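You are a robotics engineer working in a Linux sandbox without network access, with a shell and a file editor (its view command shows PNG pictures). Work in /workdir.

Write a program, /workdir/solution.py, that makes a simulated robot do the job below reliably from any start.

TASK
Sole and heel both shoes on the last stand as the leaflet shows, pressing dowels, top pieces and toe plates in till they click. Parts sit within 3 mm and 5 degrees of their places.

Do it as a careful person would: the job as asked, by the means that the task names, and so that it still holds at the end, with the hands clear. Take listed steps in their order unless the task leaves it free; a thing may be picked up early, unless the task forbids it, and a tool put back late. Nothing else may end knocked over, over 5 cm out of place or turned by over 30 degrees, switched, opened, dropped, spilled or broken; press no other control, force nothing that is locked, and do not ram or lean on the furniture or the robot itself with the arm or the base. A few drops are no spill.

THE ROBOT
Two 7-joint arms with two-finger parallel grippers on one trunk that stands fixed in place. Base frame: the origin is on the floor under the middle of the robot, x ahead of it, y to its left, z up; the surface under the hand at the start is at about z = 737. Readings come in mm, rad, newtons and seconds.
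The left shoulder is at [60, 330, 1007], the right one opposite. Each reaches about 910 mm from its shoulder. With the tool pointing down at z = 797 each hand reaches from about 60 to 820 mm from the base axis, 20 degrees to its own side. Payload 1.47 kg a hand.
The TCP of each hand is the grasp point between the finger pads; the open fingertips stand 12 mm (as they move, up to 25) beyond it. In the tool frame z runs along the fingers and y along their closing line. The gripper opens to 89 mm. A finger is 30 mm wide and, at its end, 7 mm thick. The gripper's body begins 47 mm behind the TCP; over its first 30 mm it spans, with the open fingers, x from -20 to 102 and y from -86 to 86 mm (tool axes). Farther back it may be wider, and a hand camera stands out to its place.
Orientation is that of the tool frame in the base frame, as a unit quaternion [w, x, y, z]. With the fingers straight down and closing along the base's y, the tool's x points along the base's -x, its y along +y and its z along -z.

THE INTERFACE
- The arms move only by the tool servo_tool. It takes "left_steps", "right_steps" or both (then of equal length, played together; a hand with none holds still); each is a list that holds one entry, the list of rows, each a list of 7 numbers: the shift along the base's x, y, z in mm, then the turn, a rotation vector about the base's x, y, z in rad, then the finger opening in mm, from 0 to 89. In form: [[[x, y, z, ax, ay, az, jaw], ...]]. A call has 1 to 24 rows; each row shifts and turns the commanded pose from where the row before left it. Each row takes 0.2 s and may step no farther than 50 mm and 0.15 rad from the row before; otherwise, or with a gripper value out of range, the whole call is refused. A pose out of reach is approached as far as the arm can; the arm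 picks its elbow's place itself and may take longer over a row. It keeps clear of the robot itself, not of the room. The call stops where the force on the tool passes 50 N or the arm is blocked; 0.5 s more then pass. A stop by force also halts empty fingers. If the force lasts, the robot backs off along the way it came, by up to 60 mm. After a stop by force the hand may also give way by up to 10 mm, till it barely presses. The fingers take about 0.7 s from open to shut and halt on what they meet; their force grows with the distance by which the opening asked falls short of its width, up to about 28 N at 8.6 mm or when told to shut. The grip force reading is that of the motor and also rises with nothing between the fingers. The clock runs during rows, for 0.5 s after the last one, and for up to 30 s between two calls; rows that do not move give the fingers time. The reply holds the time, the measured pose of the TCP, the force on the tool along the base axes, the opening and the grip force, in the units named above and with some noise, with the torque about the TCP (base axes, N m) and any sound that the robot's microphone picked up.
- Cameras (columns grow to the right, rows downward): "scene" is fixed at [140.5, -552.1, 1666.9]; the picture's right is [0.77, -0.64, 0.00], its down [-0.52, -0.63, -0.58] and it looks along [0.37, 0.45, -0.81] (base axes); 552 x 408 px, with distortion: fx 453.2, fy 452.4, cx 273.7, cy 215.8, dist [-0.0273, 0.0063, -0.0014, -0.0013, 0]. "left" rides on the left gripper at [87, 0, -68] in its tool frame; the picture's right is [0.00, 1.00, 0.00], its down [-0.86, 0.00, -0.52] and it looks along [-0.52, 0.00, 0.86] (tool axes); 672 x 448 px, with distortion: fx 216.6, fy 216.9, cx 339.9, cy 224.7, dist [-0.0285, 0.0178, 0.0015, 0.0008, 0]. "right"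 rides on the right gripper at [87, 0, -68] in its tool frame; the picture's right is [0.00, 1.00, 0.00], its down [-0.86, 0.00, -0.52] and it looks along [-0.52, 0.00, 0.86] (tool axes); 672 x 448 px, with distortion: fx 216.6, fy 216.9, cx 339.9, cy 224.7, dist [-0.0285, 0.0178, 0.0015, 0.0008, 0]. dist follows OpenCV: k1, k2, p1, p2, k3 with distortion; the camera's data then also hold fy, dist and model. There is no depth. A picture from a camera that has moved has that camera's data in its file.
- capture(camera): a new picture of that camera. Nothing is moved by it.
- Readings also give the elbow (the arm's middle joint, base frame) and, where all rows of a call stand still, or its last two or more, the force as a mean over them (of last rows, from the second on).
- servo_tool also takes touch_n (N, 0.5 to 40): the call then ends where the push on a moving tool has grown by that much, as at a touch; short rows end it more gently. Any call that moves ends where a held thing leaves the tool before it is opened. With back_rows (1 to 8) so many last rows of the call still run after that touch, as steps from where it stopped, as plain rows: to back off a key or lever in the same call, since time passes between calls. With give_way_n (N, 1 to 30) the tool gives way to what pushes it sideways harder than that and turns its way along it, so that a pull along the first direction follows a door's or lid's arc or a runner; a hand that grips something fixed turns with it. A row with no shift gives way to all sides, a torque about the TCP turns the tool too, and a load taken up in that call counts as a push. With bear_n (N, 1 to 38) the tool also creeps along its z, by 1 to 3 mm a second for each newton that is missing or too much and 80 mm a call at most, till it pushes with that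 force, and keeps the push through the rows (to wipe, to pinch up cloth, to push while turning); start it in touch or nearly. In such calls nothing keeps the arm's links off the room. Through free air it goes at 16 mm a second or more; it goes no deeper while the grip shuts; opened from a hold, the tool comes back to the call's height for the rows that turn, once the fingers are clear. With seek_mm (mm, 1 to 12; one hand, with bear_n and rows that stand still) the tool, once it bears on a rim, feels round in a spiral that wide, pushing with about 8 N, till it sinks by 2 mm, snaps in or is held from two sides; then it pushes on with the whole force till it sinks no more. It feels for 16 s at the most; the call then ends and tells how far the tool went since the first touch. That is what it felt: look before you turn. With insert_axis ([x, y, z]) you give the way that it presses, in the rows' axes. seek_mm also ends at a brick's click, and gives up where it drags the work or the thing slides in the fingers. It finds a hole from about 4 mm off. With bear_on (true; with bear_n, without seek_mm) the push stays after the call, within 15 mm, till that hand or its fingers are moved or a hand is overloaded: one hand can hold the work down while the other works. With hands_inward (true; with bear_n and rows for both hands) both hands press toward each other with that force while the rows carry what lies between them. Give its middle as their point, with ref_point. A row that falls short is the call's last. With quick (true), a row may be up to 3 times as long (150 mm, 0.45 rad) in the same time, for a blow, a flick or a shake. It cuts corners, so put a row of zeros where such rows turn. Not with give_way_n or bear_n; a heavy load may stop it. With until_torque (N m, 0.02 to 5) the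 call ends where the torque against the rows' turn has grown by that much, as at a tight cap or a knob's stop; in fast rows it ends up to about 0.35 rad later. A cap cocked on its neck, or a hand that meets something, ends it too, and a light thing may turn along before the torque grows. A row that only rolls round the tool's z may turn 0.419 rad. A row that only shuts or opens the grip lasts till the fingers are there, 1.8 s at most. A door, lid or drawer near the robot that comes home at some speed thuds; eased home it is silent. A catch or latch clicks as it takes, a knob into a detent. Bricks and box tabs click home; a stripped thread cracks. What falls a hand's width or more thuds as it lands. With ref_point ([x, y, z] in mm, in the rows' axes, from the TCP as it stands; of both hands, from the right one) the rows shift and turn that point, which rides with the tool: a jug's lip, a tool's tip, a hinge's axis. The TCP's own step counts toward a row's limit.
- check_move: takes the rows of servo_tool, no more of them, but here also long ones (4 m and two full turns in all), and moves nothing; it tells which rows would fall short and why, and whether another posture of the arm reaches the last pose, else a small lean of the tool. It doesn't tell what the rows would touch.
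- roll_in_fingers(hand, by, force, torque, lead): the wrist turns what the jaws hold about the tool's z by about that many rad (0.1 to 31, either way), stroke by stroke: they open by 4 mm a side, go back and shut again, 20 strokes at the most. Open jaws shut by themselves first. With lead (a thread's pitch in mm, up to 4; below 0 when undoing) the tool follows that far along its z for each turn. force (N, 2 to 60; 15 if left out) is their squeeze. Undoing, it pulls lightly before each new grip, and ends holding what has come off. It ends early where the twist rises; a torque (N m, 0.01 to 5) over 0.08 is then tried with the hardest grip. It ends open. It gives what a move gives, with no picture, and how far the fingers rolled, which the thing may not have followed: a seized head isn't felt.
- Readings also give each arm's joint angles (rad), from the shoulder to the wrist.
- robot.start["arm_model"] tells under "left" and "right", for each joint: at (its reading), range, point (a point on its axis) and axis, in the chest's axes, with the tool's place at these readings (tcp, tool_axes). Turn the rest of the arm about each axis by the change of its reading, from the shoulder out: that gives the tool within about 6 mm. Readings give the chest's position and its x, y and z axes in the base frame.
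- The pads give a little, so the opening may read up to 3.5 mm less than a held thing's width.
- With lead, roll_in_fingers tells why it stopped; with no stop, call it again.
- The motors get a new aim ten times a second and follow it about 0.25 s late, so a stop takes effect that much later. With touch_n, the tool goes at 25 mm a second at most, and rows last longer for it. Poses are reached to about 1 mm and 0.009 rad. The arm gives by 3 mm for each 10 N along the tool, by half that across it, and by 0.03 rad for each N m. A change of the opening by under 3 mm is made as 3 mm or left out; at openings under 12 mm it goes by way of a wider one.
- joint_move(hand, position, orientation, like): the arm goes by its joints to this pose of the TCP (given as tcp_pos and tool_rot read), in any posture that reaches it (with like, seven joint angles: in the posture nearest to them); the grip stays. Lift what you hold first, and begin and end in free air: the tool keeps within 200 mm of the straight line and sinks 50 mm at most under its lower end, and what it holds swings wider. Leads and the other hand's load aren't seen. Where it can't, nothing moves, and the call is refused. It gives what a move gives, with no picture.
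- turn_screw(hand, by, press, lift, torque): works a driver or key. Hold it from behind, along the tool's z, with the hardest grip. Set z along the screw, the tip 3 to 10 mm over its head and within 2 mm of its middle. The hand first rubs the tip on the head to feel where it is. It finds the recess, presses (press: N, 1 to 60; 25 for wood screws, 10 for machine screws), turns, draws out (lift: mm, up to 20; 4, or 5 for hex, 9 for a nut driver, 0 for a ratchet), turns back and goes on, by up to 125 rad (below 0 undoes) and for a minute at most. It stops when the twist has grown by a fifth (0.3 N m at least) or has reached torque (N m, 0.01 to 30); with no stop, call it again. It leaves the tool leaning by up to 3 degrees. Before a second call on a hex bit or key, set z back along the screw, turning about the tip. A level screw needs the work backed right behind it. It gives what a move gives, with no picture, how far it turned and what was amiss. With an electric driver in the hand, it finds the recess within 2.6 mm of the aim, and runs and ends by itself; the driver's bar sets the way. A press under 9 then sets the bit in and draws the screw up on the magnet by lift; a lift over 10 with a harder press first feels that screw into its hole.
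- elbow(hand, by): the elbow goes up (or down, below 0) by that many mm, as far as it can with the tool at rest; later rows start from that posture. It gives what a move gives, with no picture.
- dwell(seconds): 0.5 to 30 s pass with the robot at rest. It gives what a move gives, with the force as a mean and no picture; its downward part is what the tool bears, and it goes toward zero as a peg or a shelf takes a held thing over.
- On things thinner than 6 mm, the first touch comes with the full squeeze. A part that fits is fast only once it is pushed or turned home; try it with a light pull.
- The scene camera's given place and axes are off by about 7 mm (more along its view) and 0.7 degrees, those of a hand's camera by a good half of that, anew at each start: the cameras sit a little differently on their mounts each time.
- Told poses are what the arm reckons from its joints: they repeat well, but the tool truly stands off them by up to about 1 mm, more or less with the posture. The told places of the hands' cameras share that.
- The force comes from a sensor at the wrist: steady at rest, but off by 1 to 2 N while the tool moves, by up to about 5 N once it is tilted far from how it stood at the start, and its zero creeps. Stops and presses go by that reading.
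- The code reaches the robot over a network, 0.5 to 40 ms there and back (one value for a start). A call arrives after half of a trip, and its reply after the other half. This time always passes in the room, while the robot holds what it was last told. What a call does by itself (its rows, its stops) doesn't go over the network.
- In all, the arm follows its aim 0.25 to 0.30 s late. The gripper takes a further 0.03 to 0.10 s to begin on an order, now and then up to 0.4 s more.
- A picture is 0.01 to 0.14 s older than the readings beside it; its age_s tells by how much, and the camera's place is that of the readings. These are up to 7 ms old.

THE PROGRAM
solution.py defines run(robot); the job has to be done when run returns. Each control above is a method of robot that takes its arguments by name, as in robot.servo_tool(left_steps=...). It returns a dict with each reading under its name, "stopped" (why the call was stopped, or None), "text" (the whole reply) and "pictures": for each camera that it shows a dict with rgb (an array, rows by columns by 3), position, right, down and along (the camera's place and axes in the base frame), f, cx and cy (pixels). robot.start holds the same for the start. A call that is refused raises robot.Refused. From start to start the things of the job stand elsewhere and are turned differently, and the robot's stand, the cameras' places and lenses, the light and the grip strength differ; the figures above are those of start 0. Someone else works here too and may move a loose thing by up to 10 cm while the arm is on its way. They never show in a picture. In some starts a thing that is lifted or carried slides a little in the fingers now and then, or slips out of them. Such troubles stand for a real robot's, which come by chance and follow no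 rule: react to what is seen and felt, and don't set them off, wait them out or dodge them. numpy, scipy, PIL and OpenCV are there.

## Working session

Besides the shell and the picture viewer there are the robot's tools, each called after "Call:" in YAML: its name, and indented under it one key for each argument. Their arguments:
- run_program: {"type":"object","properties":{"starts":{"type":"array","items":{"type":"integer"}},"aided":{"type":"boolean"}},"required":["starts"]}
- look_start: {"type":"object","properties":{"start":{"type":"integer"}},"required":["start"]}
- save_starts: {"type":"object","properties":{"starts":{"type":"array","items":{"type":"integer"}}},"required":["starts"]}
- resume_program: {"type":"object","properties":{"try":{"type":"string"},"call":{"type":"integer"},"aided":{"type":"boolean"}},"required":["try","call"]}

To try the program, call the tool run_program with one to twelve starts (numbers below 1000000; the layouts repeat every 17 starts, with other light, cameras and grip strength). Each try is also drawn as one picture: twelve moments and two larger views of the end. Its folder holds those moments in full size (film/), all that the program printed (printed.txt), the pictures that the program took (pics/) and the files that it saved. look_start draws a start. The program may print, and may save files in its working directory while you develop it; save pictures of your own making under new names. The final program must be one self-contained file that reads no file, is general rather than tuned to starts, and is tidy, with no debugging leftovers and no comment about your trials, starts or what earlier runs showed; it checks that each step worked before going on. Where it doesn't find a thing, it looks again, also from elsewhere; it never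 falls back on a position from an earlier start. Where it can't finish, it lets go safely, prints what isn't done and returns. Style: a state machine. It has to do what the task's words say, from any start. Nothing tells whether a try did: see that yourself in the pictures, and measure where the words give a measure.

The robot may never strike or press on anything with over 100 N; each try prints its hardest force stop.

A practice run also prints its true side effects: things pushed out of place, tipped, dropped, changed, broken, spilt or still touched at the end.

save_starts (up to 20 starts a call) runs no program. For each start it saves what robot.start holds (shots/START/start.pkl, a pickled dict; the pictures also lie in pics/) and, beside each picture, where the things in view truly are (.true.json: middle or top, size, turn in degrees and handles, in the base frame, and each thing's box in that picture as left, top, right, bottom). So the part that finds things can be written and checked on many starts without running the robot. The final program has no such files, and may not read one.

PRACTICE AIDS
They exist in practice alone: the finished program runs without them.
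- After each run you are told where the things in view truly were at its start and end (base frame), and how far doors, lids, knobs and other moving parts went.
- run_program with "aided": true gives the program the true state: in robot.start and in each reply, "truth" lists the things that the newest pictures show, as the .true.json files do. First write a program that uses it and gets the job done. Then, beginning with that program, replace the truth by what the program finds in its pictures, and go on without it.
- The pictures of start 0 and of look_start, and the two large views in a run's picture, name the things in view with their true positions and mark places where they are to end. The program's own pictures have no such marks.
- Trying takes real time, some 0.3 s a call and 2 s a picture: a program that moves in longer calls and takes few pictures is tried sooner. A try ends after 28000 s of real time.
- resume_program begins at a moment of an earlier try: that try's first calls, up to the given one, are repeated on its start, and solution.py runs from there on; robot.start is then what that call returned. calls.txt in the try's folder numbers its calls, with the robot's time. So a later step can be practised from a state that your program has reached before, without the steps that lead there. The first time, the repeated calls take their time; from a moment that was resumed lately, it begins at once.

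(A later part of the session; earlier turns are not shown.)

```bash
cd /workdir && cat src/d_arm.py src/e_bench.py
```

```text
# ---------------------------------------------------------------- the arms

DOWN = frame(roll=180)                    # the fingers point down and the camera is ahead of them
CAMERA = np.array([87.0, 0.0, -68.0])     # in the tool's axes
UPPER_ARM, FOREARM, WRIST_OFFSET, HAND_LENGTH = 297.7, 351.2, 76.0, 247.0
FOREARM_KINK = np.radians(12.75)
FULL_STRETCH = 641.0
WIDE_OPEN = 89.0

Posture = namedtuple("Posture", "elbow wrist ahead stretch bend")


class Setback(Exception):
    """A step did not work out and has to be taken up afresh."""


@functools.lru_cache(maxsize=None)
def hand_balls(opening):
    """Balls (x, y, z, radius) in the tool's axes that cover the fingers, gripper and camera."""
    half, tip = opening / 2, tip_reach(opening)
    side = np.r_[grid((-13, -6, 0, 6, 13), (half + 2, half + 5.5), (tip - 2, tip - 9), (2,)),
                 grid((-10, 0, 10), (half + 5.5,), (tip - 20, tip - 32), (6,)),
                 grid((-8, 8), (half + 10,), (tip - 49,), (12,)),
                 grid((-6, 6), (half + 27,), (tip - 66,), (16,)),
                 [(0, 42, -68, 24), (0, 28, -100, 42), (94, 12, -80, 26), (94, 36, -80, 26)]]
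    return np.r_[side, side * [1, -1, 1, 1],
                 [(55, 0, -110, 34), (0, 0, -135, 48), (0, 0, -185, 52), (0, 0, -240, 58)]]


class Link:
    """The robot, with its latest readings and the clicks heard so far."""

    def __init__(self, robot):
        self.robot, self.readings, self.clicks = robot, robot.start, 0

    def call(self, control, **arguments):
        reply = getattr(self.robot, control)(**arguments)
        self.clicks += any(sound in str(reply.get("heard")) for sound in ("snap", "click"))
        self.readings = {**self.readings, **reply}
        return reply


class Arm:
    """One arm with its gripper and camera."""

    def __init__(self, link, side):
        self.link, self.side = link, side
        start = link.robot.start
        self.shoulder = np.add(start["chest position"], start["arm_model"][side]["point"][0])
        self.grey = bench_tone(start["pictures"][side]["rgb"])
        self.jaw = WIDE_OPEN
        self.aim = self.tool              # where the rows sent so far have led the tool
        self.fix = np.eye(4)
        self.stand = None                 # the stand's pose as this arm reckons it

    def reading(self, name):
        return np.array(self.link.readings[f"{self.side}_{name}"], float)

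    @property
    def tool(self):
        rotation = Rotation.from_quat(np.roll(self.reading("tool_rot"), -1)).as_matrix()
        return pose_of(rotation, self.reading("tcp_pos"))

    @property
    def opening(self):
        return float(self.reading("opening"))

    def posture(self, tool):
        """How the arm stands, with its elbow up, to bring the tool to this pose."""
        axis = tool[:3, 2]
        wrist = flange = tool[:3, 3] - HAND_LENGTH * axis
        ahead = unit((flange - self.shoulder) * [1, 1, 0])
        for _ in range(3):
            wrist = flange - WRIST_OFFSET * ahead
            stretch, along = norm(wrist - self.shoulder), unit(wrist - self.shoulder)
            cosine = np.clip((UPPER_ARM ** 2 - FOREARM ** 2 + stretch ** 2) / (2 * stretch * UPPER_ARM), -1, 1)
            over = unit(UP - along[2] * along)
            elbow = self.shoulder + UPPER_ARM * (cosine * along + np.sqrt(1 - cosine ** 2) * over)
            fall = np.arctan2((elbow - wrist) @ over, (wrist - elbow) @ along) + FOREARM_KINK
            forearm = np.cos(fall) * along - np.sin(fall) * over
            ahead = unit(forearm - (forearm @ axis) * axis)
        under = -np.sin(fall) * along - np.cos(fall) * over
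        bent_down = unit(axis - (axis @ forearm) * forearm) @ under > 0.15
        bend = angle_between(forearm, axis) if bent_down else 0.0
        return Posture(elbow, wrist, ahead, stretch, bend)

    def twist(self, tool):
        """The angle of the last joint at this pose."""
        ahead = self.posture(tool).ahead
        return np.degrees(np.arctan2(-ahead @ tool[:3, 1], ahead @ tool[:3, 0]))

    def strain(self, tool):
        """How awkward a pose is for the arm; infinite where it is out of reach."""
        posture, twist = self.posture(tool), abs(self.twist(tool))
        if not 205 < posture.stretch < FULL_STRETCH or twist > 160 or posture.bend < 18:
            return np.inf
        return (max(0, posture.stretch - 625, 0.2 * (260 - posture.stretch))
                + max(0.03 * twist, 0.4 * (twist - 105)) + max(0, 30 - posture.bend))

    def within_reach(self, tool):
        """The pose, drawn toward the shoulder as far as it must be."""
        inward = unit((self.shoulder - tool[:3, 3]) * [1, 1, 0])
        return shifted(tool, 1.1 * max(0, self.posture(tool).stretch - FULL_STRETCH + 2) * inward)

    def balls(self, tool, opening):
        """The middles and radii of balls that cover the hand and the forearm."""
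        hand, posture = hand_balls(round(opening)), self.posture(tool)
        forearm = np.linspace(posture.wrist, posture.elbow, 5)
        return np.r_[apply(tool, hand[:, :3]), forearm], np.r_[hand[:, 3], [60] * 5]

    def sweep(self, start, goal):
        """Poses from start to goal along which the last joint stays within its range."""
        twists = self.twist(start), self.twist(goal)
        count = int(max(norm(goal[:3, 3] - start[:3, 3]) / 40, abs(twists[1] - twists[0]) / 15)) + 1
        poses = []
        for share in np.arange(1, count) / count:
            pose = turned(start, share * swing(start[:3, 2], goal[:3, 2]), start[:3, 3])
            pose = shifted(pose, share * (goal[:3, 3] - start[:3, 3]))
            poses.append(pose @ frame(yaw=np.interp(share, (0, 1), twists) - self.twist(pose)))
        return poses + [goal]

    def move(self, poses, step=32.0, rest=0, **options):
        """Take the tool through the poses and let it rest; gives the reason if it was stopped."""
        path = [self.aim]
        for a, b in zip(path + poses, poses):
            count = int(max(norm(b[:3, 3] - a[:3, 3]) / step, norm(turn_vector(b @ inverse(a))) / 7.5)) + 1
            path += [blend(a, b, (i + 1) / count) for i in range(count)]
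        path = path[1:] + path[-1:] * rest
        while path:
            leg, path = path[:24], path[24:]
            rows = [np.r_[b[:3, 3] - a[:3, 3], np.radians(turn_vector(b @ inverse(a))), self.jaw].tolist()
                    for a, b in zip([self.aim] + leg, leg)]
            reply = self.link.call("servo_tool", **{self.side + "_steps": [rows]}, **options)
            self.aim = leg[-1]
            if reply["stopped"] or "bear_n" in options or "out of reach" in reply["text"]:
                self.aim = self.tool
                return reply["stopped"] or ("the arm fell short" if path else None)
        return None

    def miss(self, goal):
        """How far the fingertips are from where they would be at the goal."""
        tips = grid((-15, 15), (-15, 15), (20,))
        return norm(apply(self.tool, tips) - apply(goal, tips)).mean()

    def settle(self, goal, **options):
        """Lower the tool to a pose close by, again and again till it stands there exactly."""
        for _ in range(5):
            self.aim = blend(self.aim, self.tool, 0.6)
            stopped = self.move([shifted(goal, 2.5 * UP), goal], step=5, rest=1, **options)
            if stopped or self.miss(goal) < 0.5:
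                return stopped
        return None

    def bear(self, force):
        """Push straight down on what the tool touches, giving way to all sides."""
        if force <= 38:
            return self.move([], rest=10, bear_n=force, give_way_n=1, insert_axis=[0, 0, -1])
        excess = self.reading("contact_force") - force * UP
        return self.move([shifted(self.aim, 0.5 * excess)], step=1.0, rest=2)

    def set_jaw(self, opening):
        self.jaw = float(np.clip(opening, 0, WIDE_OPEN))
        self.move([], rest=5)

    def raise_elbow(self):
        sag = self.posture(self.tool).elbow[2] - self.reading("elbow")[2]
        if sag > 12:
            self.link.call("elbow", hand=self.side, by=float(sag))

    def view(self, picture, obstacles=None):
        return View(picture, self.fix, self.grey, self.tool, self.opening, obstacles)

    def look(self, obstacles=None):
        return self.view(self.link.call("capture", camera=self.side)["pictures"][self.side], obstacles)


# ---------------------------------------------------------------- the bench, and planning on it

LEANS = (0, 8, -8, 16, -16, 24, -24, 32, -32, 40, -40, 48, -48, 56, -56)

# A way to hold a part: the arm, the grip, the tool's pose in the part's axes, the opening with
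# which to come and go, and the part's pose where it is picked and where it is put.
Hold = namedtuple("Hold", "cost arm grip manner tool opening pick put")


class Part:
    def __init__(self, shape, pose):
        self.shape, self.pose = shape, pose

    @property
    def centre(self):
        return self.shape.centre(self.pose)


def shoe_on(stand, side):
    return stand @ frame(y=-MIRROR[side] * SHOE_SPACING / 2)


class Bench:
    """Where things are, as far as they have been seen."""

    def __init__(self, stand):
        self.stand, self.leaflet, self.mats = stand, None, {}
        self.loose, self.fitted = [], []
        self.leads = []                   # pairs of a shape and a point where one may lie

    @property
    def level(self):
        return self.stand[2, 3] - SHOE_HEIGHT

    def boxes(self):
        foot = self.stand @ frame(z=-SHOE_HEIGHT)
        boxes = [box(foot, (-200, -1000, 0), (800, 1000, -200)), box(foot, (-28, -107, 0), (118, 107, 10))]
        for side in MIRROR:
            shoe = shoe_on(self.stand, side)
            boxes += sole_boxes(shoe, (80, 84, 72, 50))
            boxes += [box(shoe, (-24, -37, -10), (125, 37, -72)), box(shoe, (15, -26, -70), (70, 26, -120))]
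        for side, mat in self.mats.items():
            boxes += [box(mat, (x0, MIRROR[side] * y0, -20), (x1, MIRROR[side] * y1, z))
                      for x0, x1, y0, y1, z in MAT_BLOCKS]
        if self.leaflet is not None:
            boxes.append(box(self.leaflet, LEAFLET.low - 12 * UP, LEAFLET.high))
        return boxes + [b for part in self.fitted for b in part.shape.boxes(part.pose)]

    def fixtures(self):
        return Obstacles(self.boxes())

    def obstacles(self, but=None):
        return Obstacles(self.boxes() + [b for part in self.loose if part is not but
                                         for b in part.shape.boxes(part.pose)])

    def locate(self, shape, views, near, radius):
        """The things of a shape that a pair of views shows round a point, the surest first."""
        sightings = []
        if isinstance(shape, Solid):
            for spot in solid_spots(shape, views):
                if norm((spot - near)[:2]) < radius and -8 < spot[2] - self.level < 180:
                    fits = [fit_resting(shape, views, guess, 3) for guess in solid_guesses(shape, views, spot, 4)]
                    sightings.append(max(fits, key=lambda s: s.quality + cover(shape, views, s.pose)))
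        else:
            plane = frame(*near[:2], near[2] + shape.thick / 2)
            for view in views:
                for guess in sheet_guesses(shape, view, plane, radius, np.arange(0, 360, 10), 3):
                    guess = fit(shape, [view], guess, [15, 15, 12, 4, 4, 15], shape.radius / 8 + 2)
                    if guess.quality > 0.35:
                        guess = fit(shape, views, guess.pose, [15] * 6, 5)
                        sightings.append(fit_resting(shape, views, guess.pose, 3))
        found = []
        for sighting in sorted(sightings, key=lambda s: -s.quality):
            part = Part(shape, sighting.pose)
            if sighting.quality > 0.78 and sighting.seen > 0.4 and all(
                    norm(part.centre - other.centre) > 20 for other in found):
                found.append(part)
        return found

    def note_parts(self, shapes, views, near, radius):
        """Add the parts that the views show, and leads to small ones that they only hint at."""
        for shape in sorted(shapes, key=lambda s: -s.radius):
            for view in views:
                view.obstacles = self.obstacles() if isinstance(shape, Solid) else self.fixtures()
            for part in self.locate(shape, views, near, radius):
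                if all(norm(part.centre - other.centre) > 14 for other in self.loose + self.fitted):
                    self.loose.append(part)
            if shape is TOE_PLATE:
                self.leads += [(shape, point) for view in views for point in hints(shape, view, self.level + 10)
                               if norm(point - near) < radius]

    def note_mat(self, side):
        """Find a mat from the parts on their rests; its empty rests are leads."""

        def empty(mat):
            places = [(shape, shape.centre(mat @ pose)) for shape, pose in mat_places(side)]
            return [(shape, point) for shape, point in places
                    if not any(part.shape is shape and norm(part.centre - point) < 9 for part in self.loose)]

        mats = [part.pose @ inverse(pose) for part in self.loose
                for shape, pose in mat_places(side) if shape is part.shape]
        mats = [frame(*mat[:2, 3], self.level, yaw_of(mat)) for mat in mats]
        mat = min(mats, key=lambda m: len(empty(m)), default=None)
        if mat is not None and len(empty(mat)) < 6:
            self.mats[side] = mat
            self.leads += empty(mat)

    def note_leaflet(self, views):
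        seen = fit(LEAFLET, views, leaflet_guess(views, self.level), [20, 20, 2, 2, 2, 6], 20)
        if seen.quality > 0.7 and seen.seen > 0.25:
            self.leaflet = seen.pose


def clearance(arm, tool, opening, obstacles, load=None):
    """The least gap between the obstacles and the hand with its load (points in the tool's axes)."""
    middles, radii = arm.balls(tool, opening)
    gap = (obstacles.distance(middles) - radii).min()
    return gap if load is None else min(gap, obstacles.distance(apply(tool, load)).min())


def route(arm, goal, obstacles, load):
    """Poses that take the tool to the goal, by the lowest way that clears the obstacles."""

    def gap(pose):
        return clearance(arm, pose, arm.jaw, obstacles, load)

    def margin(poses):
        """How much room is to spare along a path; less is asked for near its ends."""
        spare = np.inf
        for a, b in zip(poses, poses[1:]):
            for share in np.linspace(0, 1, int(norm(b[:3, 3] - a[:3, 3]) / 15) + 2)[1:]:
                pose = blend(a, b, share)
                asked = min(room + 0.08 * norm(pose[:3, 3] - end[:3, 3]) for end, room in ends)
                spare = min(spare, gap(pose) - min(asked, 14))
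        return spare

    def way_out(pose):
        """The pose, or the nearest one beside it, from which the hand can rise."""
        shifts = [np.zeros(3)] + [apply(frame(yaw=yaw), (far, 0, 5)) for far in (25, 55, 90, 140)
                                  for yaw in range(0, 360, 45)]
        for shift in shifts:
            beside = shifted(pose, shift)
            if margin([pose, beside, raised(beside, pose[2, 3] + 200)]) > -14:
                return beside
        return pose

    def raised(pose, z):
        return arm.within_reach(shifted(pose, (z - pose[2, 3]) * UP))

    start = arm.tool
    ends = [(end, min(gap(end), 6) - 2) for end in (start, goal)]
    best = arm.sweep(start, goal)
    spare = margin([start] + best)
    if spare < 0:
        first, last = way_out(start), way_out(goal)
        for z in max(start[2, 3], goal[2, 3]) + np.arange(0, 230, 25):
            over = raised(first, z)
            path = [first, over] + arm.sweep(over, raised(last, z)) + [last, goal]
            room = margin([start] + path)
            if room > min(spare + 1.5, 0):
                best, spare = path, room
            if spare >= 0 or z > arm.shoulder[2] + 60:
                break
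    return best


def open_side(point, obstacles):
    """The direction, as near the vertical as may be, from which what is round a point is in sight."""
    points = point + grid((-25, 0, 25), (-25, 0, 25), (14,))
    directions = [apply(frame(yaw=yaw, pitch=lean), UP) for lean in (0, 20, 35, 50) for yaw in range(0, 360, 45)]
    return min(directions, key=lambda direction: obstacles.hide(point + 180 * direction, points).sum())


def viewpoint(arm, point, eye, obstacles):
    """The easiest pose of the tool in which its camera looks at a point from about eye."""
    choices = []
    for yaw, off, lift in itertools.product(range(0, 360, 30), (10, 25, 40), (0, 50, 100)):
        tool = frame(yaw=yaw) @ DOWN
        sight = apply(tool @ frame(pitch=-off), UP)
        tool = turned(tool, swing(sight, point - eye - lift * UP), np.zeros(3))
        wanted = shifted(tool, eye + lift * UP - apply(tool, CAMERA))
        tool = arm.within_reach(wanted)
        cost = (arm.strain(tool) + 0.5 * (2 * abs(off - 25) + lift + norm(tool[:3, 3] - wanted[:3, 3]))
                + 0.3 * (180 - tilt_of(tool)) + 0.05 * abs(arm.twist(tool) - arm.twist(arm.tool)))
        choices.append((cost, tool))
    for cost, tool in sorted(choices, key=lambda c: c[0]):
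        if cost < np.inf and clearance(arm, tool, WIDE_OPEN, obstacles) > 20:
            return tool
    return None


@functools.lru_cache(maxsize=None)
def tool_on(grip, thick, flip, lean):
    """The tool's pose in a part's axes for a grip, leaning about the closing line."""
    rotation = frame(pitch=lean) @ DOWN
    pad = apply(rotation, grid(np.arange(-15, 15.1), (0,), tip_reach(grip.width) - np.arange(0, 38, 0.5)))
    depth = pad[:, 2].min() + grip.bite - pad[:, 2]
    middle = pad[(depth > 0) & (depth < thick), 0].mean()
    face = frame(*grip.at, pitch=grip.pitch) @ frame(yaw=grip.yaw - 90 + flip)
    return face @ shifted(rotation, [-middle, 0, -grip.bite - pad[:, 2].min()])


def plan_hold(arms, part, puts, obstacles):
    """The easiest way to pick a part up and bring it to one of the poses puts, or None."""

    def easiest(arm, poses, tool, openings):
        choices = [(np.inf, None)]
        for pose in poses:
            tilt = 180 - tilt_of(pose @ tool)
            strain = arm.strain(pose @ tool) if tilt < 66 else np.inf
            if strain < np.inf:
                gap = min(clearance(arm, pose @ tool, opening, obstacles) for opening in openings)
                above = clearance(arm, pose @ tool @ frame(z=-12), openings[0], obstacles)
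                if gap > -2.0:
                    choices.append((strain + 0.3 * tilt + 4 * max(0, 8 - above), pose))
        return min(choices, key=lambda c: c[0])

    shape, holds = part.shape, []
    picks, puts = ([pose @ twin for pose in poses for twin in shape.twins] for poses in ([part.pose], puts))
    for arm, grip, flip, lean in itertools.product(arms, shape.grips, (0, 180), LEANS):
        tool = tool_on(grip, shape.thick, flip, lean)
        openings = min(grip.width + 13, WIDE_OPEN), grip.width
        pick_cost, pick = easiest(arm, picks, tool, openings)
        if pick is not None:
            put_cost, put = easiest(arm, puts, tool, openings)
            if put is not None:
                cost = (grip.cost + 0.6 * abs(lean) + pick_cost + put_cost
                        + 0.08 * (abs(part.centre[1] - arm.shoulder[1]) + abs(put[1, 3] - arm.shoulder[1])))
                holds.append(Hold(cost, arm, grip, (flip, lean), tool, openings[0], pick, put))
    return min(holds, key=lambda hold: hold.cost, default=None)
```

```bash
cd /workdir && cat src/f_job.py
```

```text
# ---------------------------------------------------------------- the job

# A step of the leaflet on one shoe: the part's place in the shoe's axes, how far it slides along
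# its z to get there, and whether it has to click.
Step = namedtuple("Step", "side shape place entry clicks")


# Where to look for a missing part: x and y in the stand's axes, and the camera's lean that way.
SEARCH_ROUND = [(130, 90, (0, 1.2)), (130, -90, (0, -1.2)), (60, 450, (0, 0)), (60, -450, (0, 0)),
                (300, 130, (0, 0)), (260, -200, (0, 0)), (-40, 200, (0, 0)), (-40, -200, (0, 0)),
                (270, 420, (0, 0)), (220, -450, (0, 0)), (-40, 0, (-0.4, 0)), (210, 0, (0.7, 0))]


def leaflet_steps():
    """Every step, on both shoes before the next; the shoes take turns to be first."""

    def stages(side):
        toe = frame(TOE_HOLE[0], MIRROR[side] * TOE_HOLE[1], RISE + 9)
        return [[Step(side, SHANK, frame(87, 0, rise(87), pitch=-SLOPE), 3.5, False)],
                [Step(side, CORKS[side], frame(z=RISE), 4.0, False)],
                [Step(side, DOWEL, frame(x, 0, 7), 13.0, True) for x in DOWEL_HOLES],
                [Step(side, SOLES[side], frame(z=5), 27.0, False)],
                [Step(side, DARK_LIFT, frame(z=11), 22.0, False)],
                [Step(side, PALE_LIFT, frame(z=17), 16.0, False)],
                [Step(side, DARK_LIFT, frame(z=23), 10.0, False)],
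                [Step(side, TOP_PIECE, frame(z=32), 4.5, True)],
                [Step(side, TOE_PLATE, toe, 12.0, True)]]

    steps = []
    for number, (right, left) in enumerate(zip(stages("right"), stages("left"))):
        steps += left + right if number % 2 else right + left
    return steps


class Job:
    """The state machine: each state is a method that returns the next state."""

    def __init__(self, robot):
        self.link = Link(robot)
        self.arms = {side: Arm(self.link, side) for side in ("left", "right")}
        self.steps = leaflet_steps()
        self.bench = self.arm = self.part = self.hold = None
        self.held = None                  # the pose of the part in the tool's axes
        self.target = None                # the pose in which the part is to end
        self.attempts = self.searches = self.rubs = 0

    def run(self, state):
        while state:
            try:
                state = state()
            except Setback as setback:
                print("Setback:", setback)
                state = self.recover

    # -- helpers

    @property
    def step(self):
        return self.steps[0]

    def loose(self, shape):
        return [part for part in self.bench.loose if part.shape is shape]

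    def missing(self):
        """The shapes of which fewer are known than needed."""
        needed = [step.shape for step in self.steps]
        return [shape for shape in dict.fromkeys(needed) if len(self.loose(shape)) < needed.count(shape)]

    def holding(self):
        return self.held is not None and abs(self.arm.opening - self.hold.grip.width + 1) < 4.5

    def travel(self, goal, arm=None):
        arm = arm or self.arm
        carrying = arm is self.arm and self.held is not None
        load = apply(self.held, self.part.shape.cloud[::3]) if carrying else None
        obstacles = self.bench.obstacles(self.part if carrying else None)
        for _ in range(3):
            arm.aim = arm.tool
            stopped = arm.move(route(arm, goal, obstacles, load), rest=1)
            if stopped and "fell short" not in stopped:
                raise Setback(stopped)
            if arm.miss(goal) < 8:
                return
        raise Setback("the arm does not get there")

    def park(self, arm):
        self.travel(frame(*arm.shoulder[:2] + [310, 0], self.bench.level + 290) @ DOWN, arm)
        arm.raise_elbow()

    def use(self, arm):
        if self.arm not in (None, arm):
            self.park(self.arm)
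        self.arm = arm

    def look(self):
        return self.arm.look(self.bench.fixtures())

    def scan(self, point, distance, direction=UP):
        """Two views of a point from either side of a direction, or none where the arm can't."""
        arm = self.arm
        aside = unit(np.cross(UP, point - arm.shoulder + 1e4 * direction))
        tools = [viewpoint(arm, point, point + distance * unit(direction + way * aside),
                           self.bench.obstacles()) for way in (-0.25, 0.25)]
        if any(tool is None for tool in tools):
            return []
        arm.jaw, views = WIDE_OPEN, []
        for tool in sorted(tools, key=lambda t: norm(t[:3, 3] - arm.tool[:3, 3])):
            self.travel(tool)
            views.append(self.look())
        return views

    def seat(self, arm):
        return shoe_on(arm.stand, self.step.side) @ self.step.place

    @property
    def normal(self):
        return self.seat(self.arm)[:3, 2]

    def seen_seat(self, view, pose):
        """The part's place as a view shows it, in which the part itself is at the given pose."""
        side, shape = self.step.side, self.part.shape
        view.hide([apply(pose, shape.cloud)])
        soled = any(part.shape is SOLES[side] for part in self.bench.fitted)
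        mark, offset = (SOLES[side], frame(z=5)) if soled else (SHOES[side], frame())
        shoe = shoe_on(self.arm.stand, side)
        seen = fit(mark, [view], shoe @ offset, [1, 1, 0.6, 0.2, 0.2, 1 if soled else 0.3], 3)
        if seen.quality > 0.75 and seen.seen > 0.2:
            shoe = seen.pose @ inverse(offset)
        return shape.twin_near(shoe @ self.step.place, pose)

    def lose_part(self, point):
        """Forget where the part is, and look for it first round a point."""
        self.bench.loose.remove(self.part)
        self.bench.leads.insert(0, (self.part.shape, point))
        self.part = self.held = None
        self.searches = 0

    # -- states

    def find_stand(self):
        sightings = []
        for side, arm in self.arms.items():
            view = arm.view(self.link.robot.start["pictures"][side])
            plane = frame(550, 0, arm.shoulder[2] - 140)
            sightings += [fit(STAND, [view], guess, [20, 20, 15, 0.7, 0.7, 8], 14)
                          for guess in sheet_guesses(STAND, view, plane, 330, np.arange(0, 360, 6), 2)]
        best = max(sightings, key=lambda s: s.quality)
        self.bench = Bench(frame(*best.pose[:3, 3], yaw_of(best.pose)))
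        self.park(self.arms["right"])
        return self.calibrate

    def calibrate(self):
        arm = next(arm for arm in self.arms.values() if arm.stand is None)
        self.use(arm)
        stand, sightings = self.bench.stand, []
        bearing = np.degrees(np.arctan2(*(stand[:3, 3] - arm.shoulder)[1::-1]))
        for x, y, twist, pitch in ((20, 80, 100, 0), (160, 60, 0, -25), (90, 0, -100, -20), (20, -10, 0, 0)):
            point = apply(shoe_on(stand, arm.side), (x, MIRROR[arm.side] * y, 0))
            tool = frame(yaw=bearing + MIRROR[arm.side] * twist, pitch=pitch) @ DOWN
            self.travel(arm.within_reach(shifted(tool, point - apply(tool, (10, 0, 125)))))
            view = arm.look()
            seen = fit(STAND, [view], stand, [15, 15, 15, 1, 1, 3], 16)
            seen = fit(STAND, [view], seen.pose, [15, 15, 15, 1, 1, 3], 5)
            if seen.quality > 0.7:
                sightings.append((view, find_edges(view, STAND, seen.pose, 2)))
        arm.fix, stand = calibrate(sightings, arm.fix, stand, None)
        self.bench.stand = stand
        arm.jaw = 0.0
        touch = frame(*apply(shoe_on(stand, arm.side), (15, 0, tip_reach(0))), bearing) @ DOWN
        self.travel(shifted(touch, 9 * UP))
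        arm.move([shifted(touch, -8 * UP)], step=1.2, touch_n=3)
        arm.fix, arm.stand = calibrate(sightings, arm.fix, stand, arm.tool[2, 3] - tip_reach(0))
        self.bench.stand = arm.stand
        arm.move([shifted(arm.tool, 40 * UP)])
        return self.survey

    def survey(self):
        side, bench = self.arm.side, self.bench
        point = apply(bench.stand, (120, -MIRROR[side] * 290, RAIL_HEIGHT - SHOE_HEIGHT))
        views = self.scan(point, 310)
        if views:
            bench.note_leaflet(views)
            bench.note_parts({shape for shape, _ in mat_places(side)} - {DOWEL}, views, point, 330)
            bench.note_mat(side)
            bench.note_parts([DOWEL, TOE_PLATE], views, point, 330)
        return self.find if all(arm.stand is not None for arm in self.arms.values()) else self.calibrate

    def find(self):
        if self.step.shape in self.missing() and self.searches < len(SEARCH_ROUND):
            return self.search
        return self.plan if self.loose(self.step.shape) else self.give_up

    def search(self):
        """Follow the next lead, or else go on with a round of the whole bench."""
        bench, shape = self.bench, self.step.shape
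        leads = [point for kind, point in bench.leads
                 if kind is shape and all(norm(point - part.centre) > 25 for part in self.loose(shape))]
        if leads:
            point, distance = leads[0], 180
            direction = open_side(point, bench.fixtures())
            bench.leads = [lead for lead in bench.leads if lead[0] is not shape or norm(lead[1] - point) > 50]
        else:
            x, y, lean = SEARCH_ROUND[self.searches]
            point, distance = apply(bench.stand, (x, y, 10 - SHOE_HEIGHT)), 230
            direction = unit(bench.stand[:3, :3] @ [*lean, 1])
            self.searches += 1
        eye = point + distance * direction
        self.use(min(self.arms.values(), key=lambda arm: norm(eye - arm.shoulder)))
        views = self.scan(point, distance, direction)
        if views:
            bench.note_parts(self.missing(), views, point, 200)
            bench.leads = [lead for lead in bench.leads if lead[0] is not shape or not leads
                           or norm(lead[1] - point) > 50]
        return self.find

    def plan(self):
        entry = self.seat(self.arms[self.step.side]) @ frame(z=min(self.step.entry, 7) - 1)
        plans = [(plan_hold(self.arms.values(), part, [entry], self.bench.obstacles(part)), part)
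                 for part in self.loose(self.step.shape)]
        plans = [plan for plan in plans if plan[0]]
        if not plans:
            return self.give_up
        self.hold, self.part = min(plans, key=lambda plan: plan[0].cost + 0.3 * abs(
            plan[1].centre[1] - self.arms[self.step.side].shoulder[1]))
        self.part.pose = self.hold.pick
        self.use(self.hold.arm)
        return self.approach

    def approach(self):
        """Look at the part from beside its grip and from just over it."""
        arm, hold, part = self.arm, self.hold, self.part
        arm.jaw = hold.opening
        lookouts = [arm.within_reach(part.pose @ hold.tool @ frame(*shift)) for shift in (
            (-45, 55, -55), (-45, -55, -55), (0, 55, -70), (0, -55, -70), (-60, 0, -90), (0, 0, -70))]
        self.travel(max(lookouts, key=lambda tool: (
            arm.strain(tool) < np.inf, min(10, clearance(arm, tool, arm.jaw, self.bench.obstacles())))))
        arm.raise_elbow()
        views = [self.look()]
        seen = fit(part.shape, views, part.pose, [5, 5, 2, 1, 1, 8], 5)
        if seen.quality > 0.6:
            self.travel(arm.within_reach(seen.pose @ hold.tool @ frame(z=-hold.grip.bite - 14)))
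            views.append(self.look())
            seen = fit_resting(part.shape, views, seen.pose, 3)
        if seen.quality <= 0.6:
            self.lose_part(part.centre)
            raise Setback(f"the {part.shape.name} is not where it was")
        part.pose = seen.pose
        return self.grasp

    def grasp(self):
        arm, hold = self.arm, self.hold
        arm.settle(self.part.pose @ hold.tool, touch_n=5)
        self.held = inverse(arm.tool) @ self.part.pose
        self.held[1, 3] = inverse(hold.tool)[1, 3]
        arm.set_jaw(hold.grip.width - 12)
        if self.holding():
            arm.move([shifted(arm.tool, 22 * UP)], step=8)
        if not self.holding():
            raise Setback("the grip missed")
        return self.carry

    def carry(self):
        seat = self.part.shape.twin_near(self.seat(self.arm), self.hold.put)
        over = shifted(seat, (self.step.entry + 16) * self.normal)
        self.travel(self.arm.within_reach(over @ inverse(self.held)))
        return self.align

    def align(self):
        """See how the part sits in the fingers and where its place is, in one picture."""
        arm, shape = self.arm, self.part.shape
        view = self.look()
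        if shape is not DOWEL:
            pose, axes = arm.tool @ self.held, arm.tool[:3, :3]
            firm = fit(shape, [view], pose, [0.15, 0.05, 0.15, 0.2, 0.2, 0.6], 1.5, axes)
            slid = fit(shape, [view], pose, [4, 0.3, 1.5, 1, 6, 3], 7, axes)
            seen = firm if firm.quality > slid.quality - 0.12 else slid
            if seen.quality < 0.5:
                raise Setback("the part sits badly in the fingers")
            self.held = inverse(arm.tool) @ seen.pose
        self.target = self.seen_seat(view, arm.tool @ self.held)
        return self.insert

    def insert(self):
        """Lower the part into its place; feel round for the hole where it stays on the rim."""
        arm, entry, normal = self.arm, self.step.entry, self.normal
        goal = self.target @ inverse(self.held)
        enough = 0.55 * entry if self.step.clicks else 2.0

        def short():
            return (arm.tool - goal)[:3, 3] @ normal

        self.link.clicks = self.rubs = 0
        arm.settle(shifted(goal, (entry + 2.5) * normal), touch_n=6)
        arm.move([shifted(goal, (entry - 5) * normal)], step=1, touch_n=4)
        if entry > 4:
            for _ in range(2):
                if short() > enough:
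                    arm.move([shifted(goal, -3 * normal)], step=2, touch_n=8)
            if short() > max(enough, 4):
                print("seek", round(short(), 1))
                arm.move([], rest=3, bear_n=10, seek_mm=5, insert_axis=(-normal).tolist())
                arm.bear(1)
        print("short", self.part.shape.name, round(short(), 1))
        return self.release

    def release(self):
        arm = self.arm
        self.part.pose, self.held = arm.tool @ self.held, None
        arm.set_jaw(self.hold.opening)
        arm.move([arm.within_reach(shifted(arm.tool, (self.hold.grip.bite + 16) * UP))], step=10)
        return self.press if self.step.clicks else self.inspect

    def inspect(self):
        """See where the part has come to lie."""
        shape, view = self.part.shape, self.look()
        seen = fit(shape, [view], self.target, [3, 3, 2, 0.3, 0.3, 4], 5)
        self.target = self.seen_seat(view, seen.pose)
        print("seen", round(seen.quality, 2), shape.centre(seen.pose) - shape.centre(self.target),
              turn_vector(seen.pose @ inverse(self.target)))
        if seen.quality < 0.5:
            self.lose_part(self.part.centre)
            raise Setback(f"the {shape.name} is not in its place")
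        self.part.pose = seen.pose
        return self.press

    def press(self):
        """Press the part home with the fingertips, and feel how high it stands."""
        arm, part, grip = self.arm, self.part, self.hold.grip
        arm.jaw = 0.0 if self.step.clicks else max(grip.width - 18, 0)
        tips = tool_on(grip._replace(width=arm.jaw, bite=0.1), part.shape.thick, *self.hold.manner)
        home = self.target @ tips

        def height():
            return (arm.tool - home)[:3, 3] @ self.normal

        arm.move([shifted(home, 14 * UP)], rest=4)
        arm.aim = blend(arm.aim, arm.tool, 0.8)
        arm.move([shifted(home, -6 * UP)], step=2, touch_n=4)
        print("before", round(height(), 1))
        if self.step.clicks:
            for force in (14, 26, 38, 42, 45, 48, 48):
                if self.link.clicks or arm.bear(force):
                    break
            print("pressed", self.link.clicks, arm.reading("contact_force"))
            arm.bear(1)
            print("after", round(height(), 1))
        elif height() > 1.2:
            dragged = self.target @ inverse(part.pose) @ arm.tool
            dragged = shifted(dragged, (arm.tool - dragged)[2, 3] * UP)
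            angles = np.radians(np.arange(0, 720, 45))
            arm.move([dragged] + [shifted(dragged, (1.5 + a / 6) * np.array([np.cos(a), np.sin(a), 0]))
                                  for a in angles] + [dragged], step=3, bear_n=3, insert_axis=[0, 0, -1])
            print("rubbed", round(height(), 1))
        felt = height()
        arm.move([shifted(home, 14 * UP)], step=8)
        if felt < 1.2:
            return self.next_step
        self.rubs += 1
        if self.rubs > 3 or self.step.clicks:
            print("NOT SEATED")
            return self.next_step
        arm.jaw = self.hold.opening
        arm.move([arm.within_reach(shifted(home, 22 * UP))], rest=3)
        return self.inspect

    def next_step(self):
        self.part.pose = self.seat(self.arm)
        self.bench.loose.remove(self.part)
        self.bench.fitted.append(self.part)
        self.steps.pop(0)
        self.part, self.attempts, self.searches = None, 0, 0
        return self.find if self.steps else self.finish

    def recover(self):
        arm = self.arm
        self.attempts += 1
        if self.attempts > 4:
            return self.give_up
        if self.holding():
            return self.carry
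        if self.held is not None:
            point = self.part.shape.centre(arm.tool @ self.held)
            self.lose_part(np.r_[point[:2], self.bench.level + 12])
            arm.move([arm.within_reach(shifted(arm.tool, 25 * UP))], step=8, touch_n=10)
        return self.find

    def give_up(self):
        print("Not done:", ", ".join(f"{step.shape.name} ({step.side} shoe)" for step in self.steps[:1]))
        return None

    def finish(self):
        self.park(self.arm)
        return None


def run(robot):
    job = Job(robot)
    job.run(job.find_stand)
```

```bash
cd /workdir && cat build.py && cat dbg.py 2>/dev/null; cat x3.py; cat ed.py; cat sm.py; cat lg.py; cat off.py; ls; ls runs* 2>/dev/null | head -50; nproc; free -g
```

```text
"""build.py clean | build.py "dict(...)" [run call] [extra.py]"""
import sys,glob,pickle,base64
src=''.join(open(f).read() for f in sorted(glob.glob('/workdir/src/*.py')))
if sys.argv[1]!='clean':
    cfg=eval(sys.argv[1]); rest=sys.argv[2:]; extra=''
    if rest and rest[-1].endswith('.py'): extra=open(rest.pop()).read()
    if rest:
        S=pickle.load(open(glob.glob(f'/workdir/runs/{rest[0]}*/snaps.pkl')[0],'rb')); cfg['call']=int(rest[1]); cfg['snap']=base64.b64encode(S[cfg['call']]).decode()
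    src+=f'\nCONFIG={cfg!r}\n'+open('/workdir/dbg.py').read()+extra
compile(src,'solution.py','exec'); open('/workdir/solution.py','w').write(src); print(len(src.splitlines()),'lines')


# ================= development only =================
import pickle as _pk, time as _time, os as _os, traceback as _tb, builtins as _bi, io as _io, base64 as _b64, zlib as _zl
np.set_printoptions(precision=2, suppress=True, linewidth=220)
_LOG = open('log.txt', 'w') if not globals().get('OFFLINE') else None
def _log(*a):
    if _LOG: _bi.print(*a, file=_LOG); _LOG.flush()
    else: _bi.print(*a)
def print(*a):
    _log('>>>', *a)
    if _LOG and (CONFIG.get('loud') or CONFIG.get('snap') or 'Traceback' in str(a[0])): _bi.print(*a)
_S = dict(calls=0, pics=0, quiet=0, t0=_time.time(), snap=0)
_SHAPES = {f'{k}': v for k, v in list(globals().items()) if isinstance(v, Shape)}
_SHAPES.update({f'SHOE_{k}': v for k, v in SHOES.items()}); _SHAPES.update({f'SOLE_{k}': v for k, v in SOLES.items()}); _SHAPES.update({f'CORK_{k}': v for k, v in CORKS.items()})
def _ps(p): return f'{p[:3,3]} yaw {yaw_of(p):.1f} tilt {tilt_of(p):.1f}'
_call = Link.call
def _call2(self, control, **a):
    r = _call(self, control, **a); _S['calls'] += 1
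    if control == 'capture':
        _S['pics'] += 1
        if 'truth' in r: _S['truth'] = r['truth']
        return r
    h = a.get('hand') or ('left' if 'left_steps' in a else 'right')
    rows = a.get(h + '_steps', [[]])[0]
    ex = {k: v for k, v in r.items() if not (k.startswith('left_') or k.startswith('right_') or 'joints allow' in k or k in ('stopped', 'text', 'clock', 'chest position', 'chest axes', 'pictures', 'truth'))}
    _log(f'   #{_S["calls"]} t{r["clock"]:.0f} {h[0]} {control if control!="servo_tool" else len(rows)}', np.sum(rows, 0)[:3] if rows else '', f'j{rows[-1][6]:.0f}' if rows else '',
         {k: v for k, v in a.items() if 'steps' not in k and k != 'insert_axis'} or '', '->', r[h + '_tcp_pos'], 'F', r[h + '_contact_force'], 'o', r[h + '_opening'], 'g', r[h + '_grip_force'],
         'q567', np.degrees(r[h + '_joint angles'][4:]).round(), (r['stopped'] or '')[:70], ex or '')
    return r
Link.call = _call2
_view = Arm.view
def _view2(self, picture, obstacles=None):
    v = _view(self, picture, obstacles); v.n = _S['pics']
    if _LOG:
        p = {k: x for k, x in picture.items() if k != 'rgb'}; p['png'] = cv2.imencode('.png', np.ascontiguousarray(picture['rgb'][:, :, ::-1]))[1]
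        _pk.dump(dict(picture=p, fix=self.fix, grey=self.grey, tool=self.tool, opening=self.opening, obstacles=obstacles and obstacles.__dict__, truth=_S.get('truth')), open(f'view_{v.n:03d}.pkl', 'wb'))
        _log(f'   view {v.n} {self.side}')
    return v
Arm.view = _view2
_fit = fit
_FITS = []
def fit(shape, views, guess, slack, *a, **k):
    s = _fit(shape, views, guess, slack, *a, **k)
    if not _S['quiet']:
        _log(f'  fit {shape.name} v{[v.n for v in views]} q{s.quality:.2f} s{s.seen:.2f} {_ps(s.pose)} d', shape.centre(s.pose) - shape.centre(guess), turn_vector(s.pose @ inverse(guess)))
        _FITS.append(([k for k, v in _SHAPES.items() if v is shape][0], [v.n for v in views], s.pose))
    return s
_locate = Bench.locate
def _locate2(self, shape, views, *a, **k):
    _S['quiet'] += 1; t = _time.time()
    try: r = _locate(self, shape, views, *a, **k)
    finally: _S['quiet'] -= 1
    _log(f'  locate {shape.name} v{[v.n for v in views]} {_time.time()-t:.1f}s', *[_ps(p.pose) for p in r])
    for p in r: _FITS.append(([k for k, v in _SHAPES.items() if v is shape][0], [v.n for v in views], p.pose))
    return r
Bench.locate = _locate2
_plan = plan_hold
def plan_hold(*a, **k):
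    t = _time.time(); h = _plan(*a, **k)
    _log(f'  plan {_time.time()-t:.1f}s', h and f'{h.arm.side} cost {h.cost:.0f} {h.grip} pick {_ps(h.pick@h.tool)} put {_ps(h.put@h.tool)}')
    return h
_cal = calibrate
def calibrate(*a):
    f, s = _cal(*a); _log('  calibrate', len(a[0]), f[:3, 3], turn_vector(f), _ps(s), a[3]); return f, s
class _P(_pk.Pickler):
    def persistent_id(s, o):
        if isinstance(o, Shape): return ('shape', [k for k, v in _SHAPES.items() if v is o][0])
        if isinstance(o, Link): return ('link', '')
        if isinstance(o, View): return ('none', '')
        if isinstance(o, type) and globals().get(o.__name__) is o: return ('class', o.__name__)
def _unpickle(data, link):
    class U(_pk.Unpickler):
        def persistent_load(s, p): return dict(shape=_SHAPES.get(p[1]), link=link, none=None)[p[0]] if p[0] != 'class' else globals()[p[1]]
    return U(_io.BytesIO(data)).load()
def _wrap(name):
    f = getattr(Job, name)
    def g(self):
        _log(f'== {name} [{20-len(self.steps)}]', self.steps and f'{self.step.shape.name} {self.step.side}', f'call {_S["calls"]} real {_time.time()-_S["t0"]:.0f}')
        if _LOG and name in ('find', 'plan', 'align', 'insert', 'press', 'inspect', 'recover', 'search', 'grasp', 'finish'):
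            b = _io.BytesIO(); _P(b).dump((name, self.__dict__)); _SNAPS[_S['calls']] = _zl.compress(b.getvalue())
        if name == 'find' and 20 - len(self.steps) >= CONFIG.get('stop', 99): return None
        if name == 'find' and 20 - len(self.steps) in CONFIG.get('skip', ()):
            self.steps.pop(0); return self.find if self.steps else self.finish
        if name in CONFIG.get('hook', {}): return globals()[CONFIG['hook'][name]](self, f)
        return f(self)
    g.__name__ = name
    setattr(Job, name, g)
_SNAPS = {}
_names = list(Job.__dict__)
for _n in _names[_names.index('find_stand'):]:
    if not _n.startswith('_'): _wrap(_n)
_run = run
def run(robot):
    try:
        if CONFIG.get('snap'):
            link = Link(robot); job = Job.__new__(Job)
            name, job.__dict__ = _unpickle(_zl.decompress(_b64.b64decode(CONFIG['snap'])), link)
            _S['calls'] = CONFIG['call']
            job.run(getattr(job, CONFIG.get('state', name)))
        else: _run(robot)
    except Exception:
        print(_tb.format_exc())
    finally:
        _pk.dump(_FITS, open('fits.pkl', 'wb')); _pk.dump(_SNAPS, open('snaps.pkl', 'wb'))
        print(f'calls {_S["calls"]} pics {_S["pics"]} real {_time.time()-_S["t0"]:.0f}')
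def tt(self,name,tag):
    v=self.look()
    print(tag,self.arm.tool[:3,3],self.arm.reading('contact_force'),self.arm.reading('ft_torque'),[(t['centre'],t['yaw'],t['tilt'],t['foot_top_z']) for t in _S.get('truth',[]) if name in t['name'] and norm(np.array(t['centre'])-self.arm.tool[:3,3])<90])
def probe(self, f):
    arm=self.arm
    tt(self,'top','hover'); tt(self,'dowel','dowels')
    f(self); tt(self,'top','inserted')
    arm.set_jaw(self.hold.opening); tt(self,'top','opened')
    arm.move([shifted(arm.tool,20*UP)],rest=1); tt(self,'top','up')
    self.held=None; arm.jaw=89
    p=apply(self.target,(15,0,-9))
    self.travel(viewpoint(arm,p,p+np.array([0,-95,35.]),self.bench.fixtures())); tt(self,'top','side')
def _p(p): return {'a':'src/a_geometry.py','b':'src/b_shapes.py','c':'src/c_vision.py','d':'src/d_arm.py','e':'src/e_bench.py','f':'src/f_job.py'}.get(p,p)
def sub(p,a,b,new):
    p=_p(p); s=open(p).read(); i=s.index(a); j=s.index(b,i+1) if b else len(s); open(p,'w').write(s[:i]+new+s[j:])
def rep(p,a,b):
    p=_p(p); s=open(p).read(); assert s.count(a)==1,(a,s.count(a)); open(p,'w').write(s.replace(a,b))
#!/usr/bin/env python3
# sm.py run[/start] [-a]: one line per step; without -a only the steps with something to note
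import sys,re,glob
pat=sys.argv[1].replace('/','_start'); ALL='-a' in sys.argv
for d in sorted(glob.glob('/workdir/runs/'+pat) or glob.glob('/workdir/runs/'+pat+'_*'),key=lambda d:int(d.split('start')[-1])):
    steps={}; cur=None; last=''
    for l in open(d+'/log.txt'):
        m=re.match(r'== (\w+) \[(\d+)\] (.*) call (\d+)',l)
        if m:
            cur=steps.setdefault(int(m[2]),[m[3].replace(' right',' R').replace(' left',' L')+' #'+m[4]+':'])
            if m[1] in('search','give_up','put_down','set_aside'): cur.append(m[1].upper()[:6])
        elif l.startswith('>>> calls'): last=l[4:].strip()
        elif l.startswith('>>>') and cur is not None:
            t=re.sub(r'\s+',' ',l[4:].strip()).replace('[ ','[').replace(' ]',']'); t=re.sub(r'^short [a-z ]+','sh ',t); t=re.sub(r'(\d\.\d)\d(?=[ \]])',r'\1',t) if not t.startswith('seen') else t[:10]+re.sub(r'(\d\.\d)\d',r'\1',t[10:])
            t=re.sub(r'stopped in row \d+ \(\w+ hand\): ','',t)
            cur.append(t[:70])
        elif re.match(r'\w+Error',l): cur.append(l.strip())
        elif 'thud' in l: cur.append('THUD')
    n=int(d.split('start')[-1]); print('#',d.split('/')[-1],f'L{n%17}',last,'steps',max(steps))
    for k,v in steps.items():
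        t=' | '.join(v); t=re.sub(r'(SEARCH \| ){2,}',lambda m:f'SEARCHx{m[0].count("S")} | ',t)
        if ALL or re.search(r'SEARCHx|Setback|NOT|GIVE|Error|THUD|seek|rubbed|slid|PUT|SET|pressed 0',t): print(' ',k,t[:int(sys.argv[-1]) if sys.argv[-1].isdigit() and len(sys.argv)>2 else 420])
#!/usr/bin/env python3
# lg.py run/start 'from regex' 'to regex' [width] : compact slice of a log
import sys,re,glob
d=(glob.glob('/workdir/runs/'+sys.argv[1].replace('/','_start')) or glob.glob(f'/workdir/runs/{sys.argv[1]}*'))[0]
on=False; w=int(sys.argv[4]) if len(sys.argv)>4 else 190
for l in open(d+'/log.txt'):
    if on and re.search(sys.argv[3],l): break
    if not on and re.search(sys.argv[2],l): on=True
    if not on: continue
    if not (len(sys.argv)>5 and 'q' in sys.argv[5]): l=re.sub(r' q567 \[[^]]*\]','',l)
    l=re.sub(r"'stops so far': '[^']*',? ?",'',l)
    l=re.sub(r"'stopped in row[^']*': (\"[^\"]*\"|'[^']*'),? ?",'',l)
    l=re.sub(r'stopped in row (\d+) \(\w+ hand\): the force on the tool changed by as m\w*',r'TOUCH\1',l)
    l=re.sub(r'stopped in row (\d+) \(\w+ hand\):',r'STOP\1',l)
    l=re.sub(r"\{'touch_n': (\d+)\}",r'T\1',l); l=l.replace('{}','').replace('np.float64','')
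    l=re.sub(r'Grip\(at=.*?width=([\d.]+).*?\)',r'w\1',l)
    l=re.sub(r'\s+',' ',l).replace('[ ','[').replace(' ]',']').replace(', ',' ').strip()
    if l.startswith('view'): continue
    print(l[:w])
import glob,time,sys,pickle,zlib
OFFLINE=True; CONFIG={}
for f in sorted(glob.glob('/workdir/src/*.py')): exec(compile(open(f).read(),f,'exec'))
exec(compile(open('/workdir/dbg.py').read(),'dbg.py','exec'))
from tr import *
from mont import mont
SH=_SHAPES; ps=_ps; ST=_S; rawfit=_fit
def rd(run): return (glob.glob(f'/workdir/runs/{run}') or glob.glob('/workdir/runs/'+run.replace('/','_start')) or glob.glob(f'/workdir/runs/{run}*'))[0]
def view(run,n):
    d=pickle.load(open(f'{rd(run)}/view_{int(n):03d}.pkl','rb')); p=d['picture']; p['rgb']=cv2.imdecode(p['png'],1)[:,:,::-1]
    o=None
    if d['obstacles']: o=Obstacles.__new__(Obstacles); o.__dict__=d['obstacles']
    v=View(p,d['fix'],d['grey'],d['tool'],d['opening'],o); v.n=int(n); v.truth=d.get('truth'); return v
def snap(run,call=None):
    S=pickle.load(open(rd(run)+'/snaps.pkl','rb'))
    class R: start=start(0)
    job=Job.__new__(Job); name,job.__dict__=_unpickle(zlib.decompress(S[call if call is not None else min(S)]),Link(R)); return job
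def draw(im,v,shape,pose,c=(0,255,0),sc=1,o=(0,0)):
    P=apply(pose,shape.contour(v,pose)[0])
    for p,s in zip(v.project(P),v.shows(P)): cv2.circle(im,tuple(((p+.5-o)*sc-.5).round().astype(int)),0 if sc<2 else 1,c if s else (0,0,255),-1)
def image(v,sc=1): return cv2.resize(np.ascontiguousarray(v.rgb[:,:,::-1].astype(np.uint8)),None,fx=sc,fy=sc,interpolation=cv2.INTER_CUBIC if sc>1 else cv2.INTER_AREA)
if __name__=='__main__':
    # off.py cols scale run:n ...   (suffix - for no overlay)
    cols,sc=int(sys.argv[1]),float(sys.argv[2]); ims=[]
    for a in sys.argv[3:]:
        if ':' in a: run,a=a.split(':')
        v=view(run,a.rstrip('-')); im=image(v,sc)
        if not a.endswith('-'):
            for k,ns,pose in pickle.load(open(rd(run)+'/fits.pkl','rb')):
                if v.n in ns: draw(im,v,SH[k],pose,(0,255,0),sc)
        cv2.putText(im,f'{run}:{a}',(5,20),0,0.6,(0,255,255),2); ims.append(im)
    mont(ims,cols,'/workdir/v/a.png')
ba.py
build.py
c1.py
crop.py
dbg.py
ed.py
ex1.py
ex2.py
ex3.py
geo.py
lg.py
lib0.py
m0.py
m1.py
m1b.py
m2.py
m3.py
mont.py
off.py
parts.pkl
pics
runs
shoe11.pkl
shoe6.pkl
shots
show.py
sm.py
solution.py
src
src_v1
start0
t1.py
t10.py
t11.py
t12.py
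t2.py
t3.py
t4.py
t5.py
t6.py
t7.py
t8.py
t9.py
tr.py
v
x1.py
x2.py
x3.py
z.py
002_start0
003_start0
004_start0
006_start0
007_start0
008_start0
009_start1
009_start10
009_start16
009_start2
009_start3
009_start5
009_start6
009_start8
010_start0
010_start1
010_start2
010_start3
011_start1
012_start0
013_start0
013_start1
013_start2
013_start3
013_start6
014_start0
2
               total        used        free      shared  buff/cache   available
Mem:               3           0           3           0           0           3
Swap:              0           0           0
```

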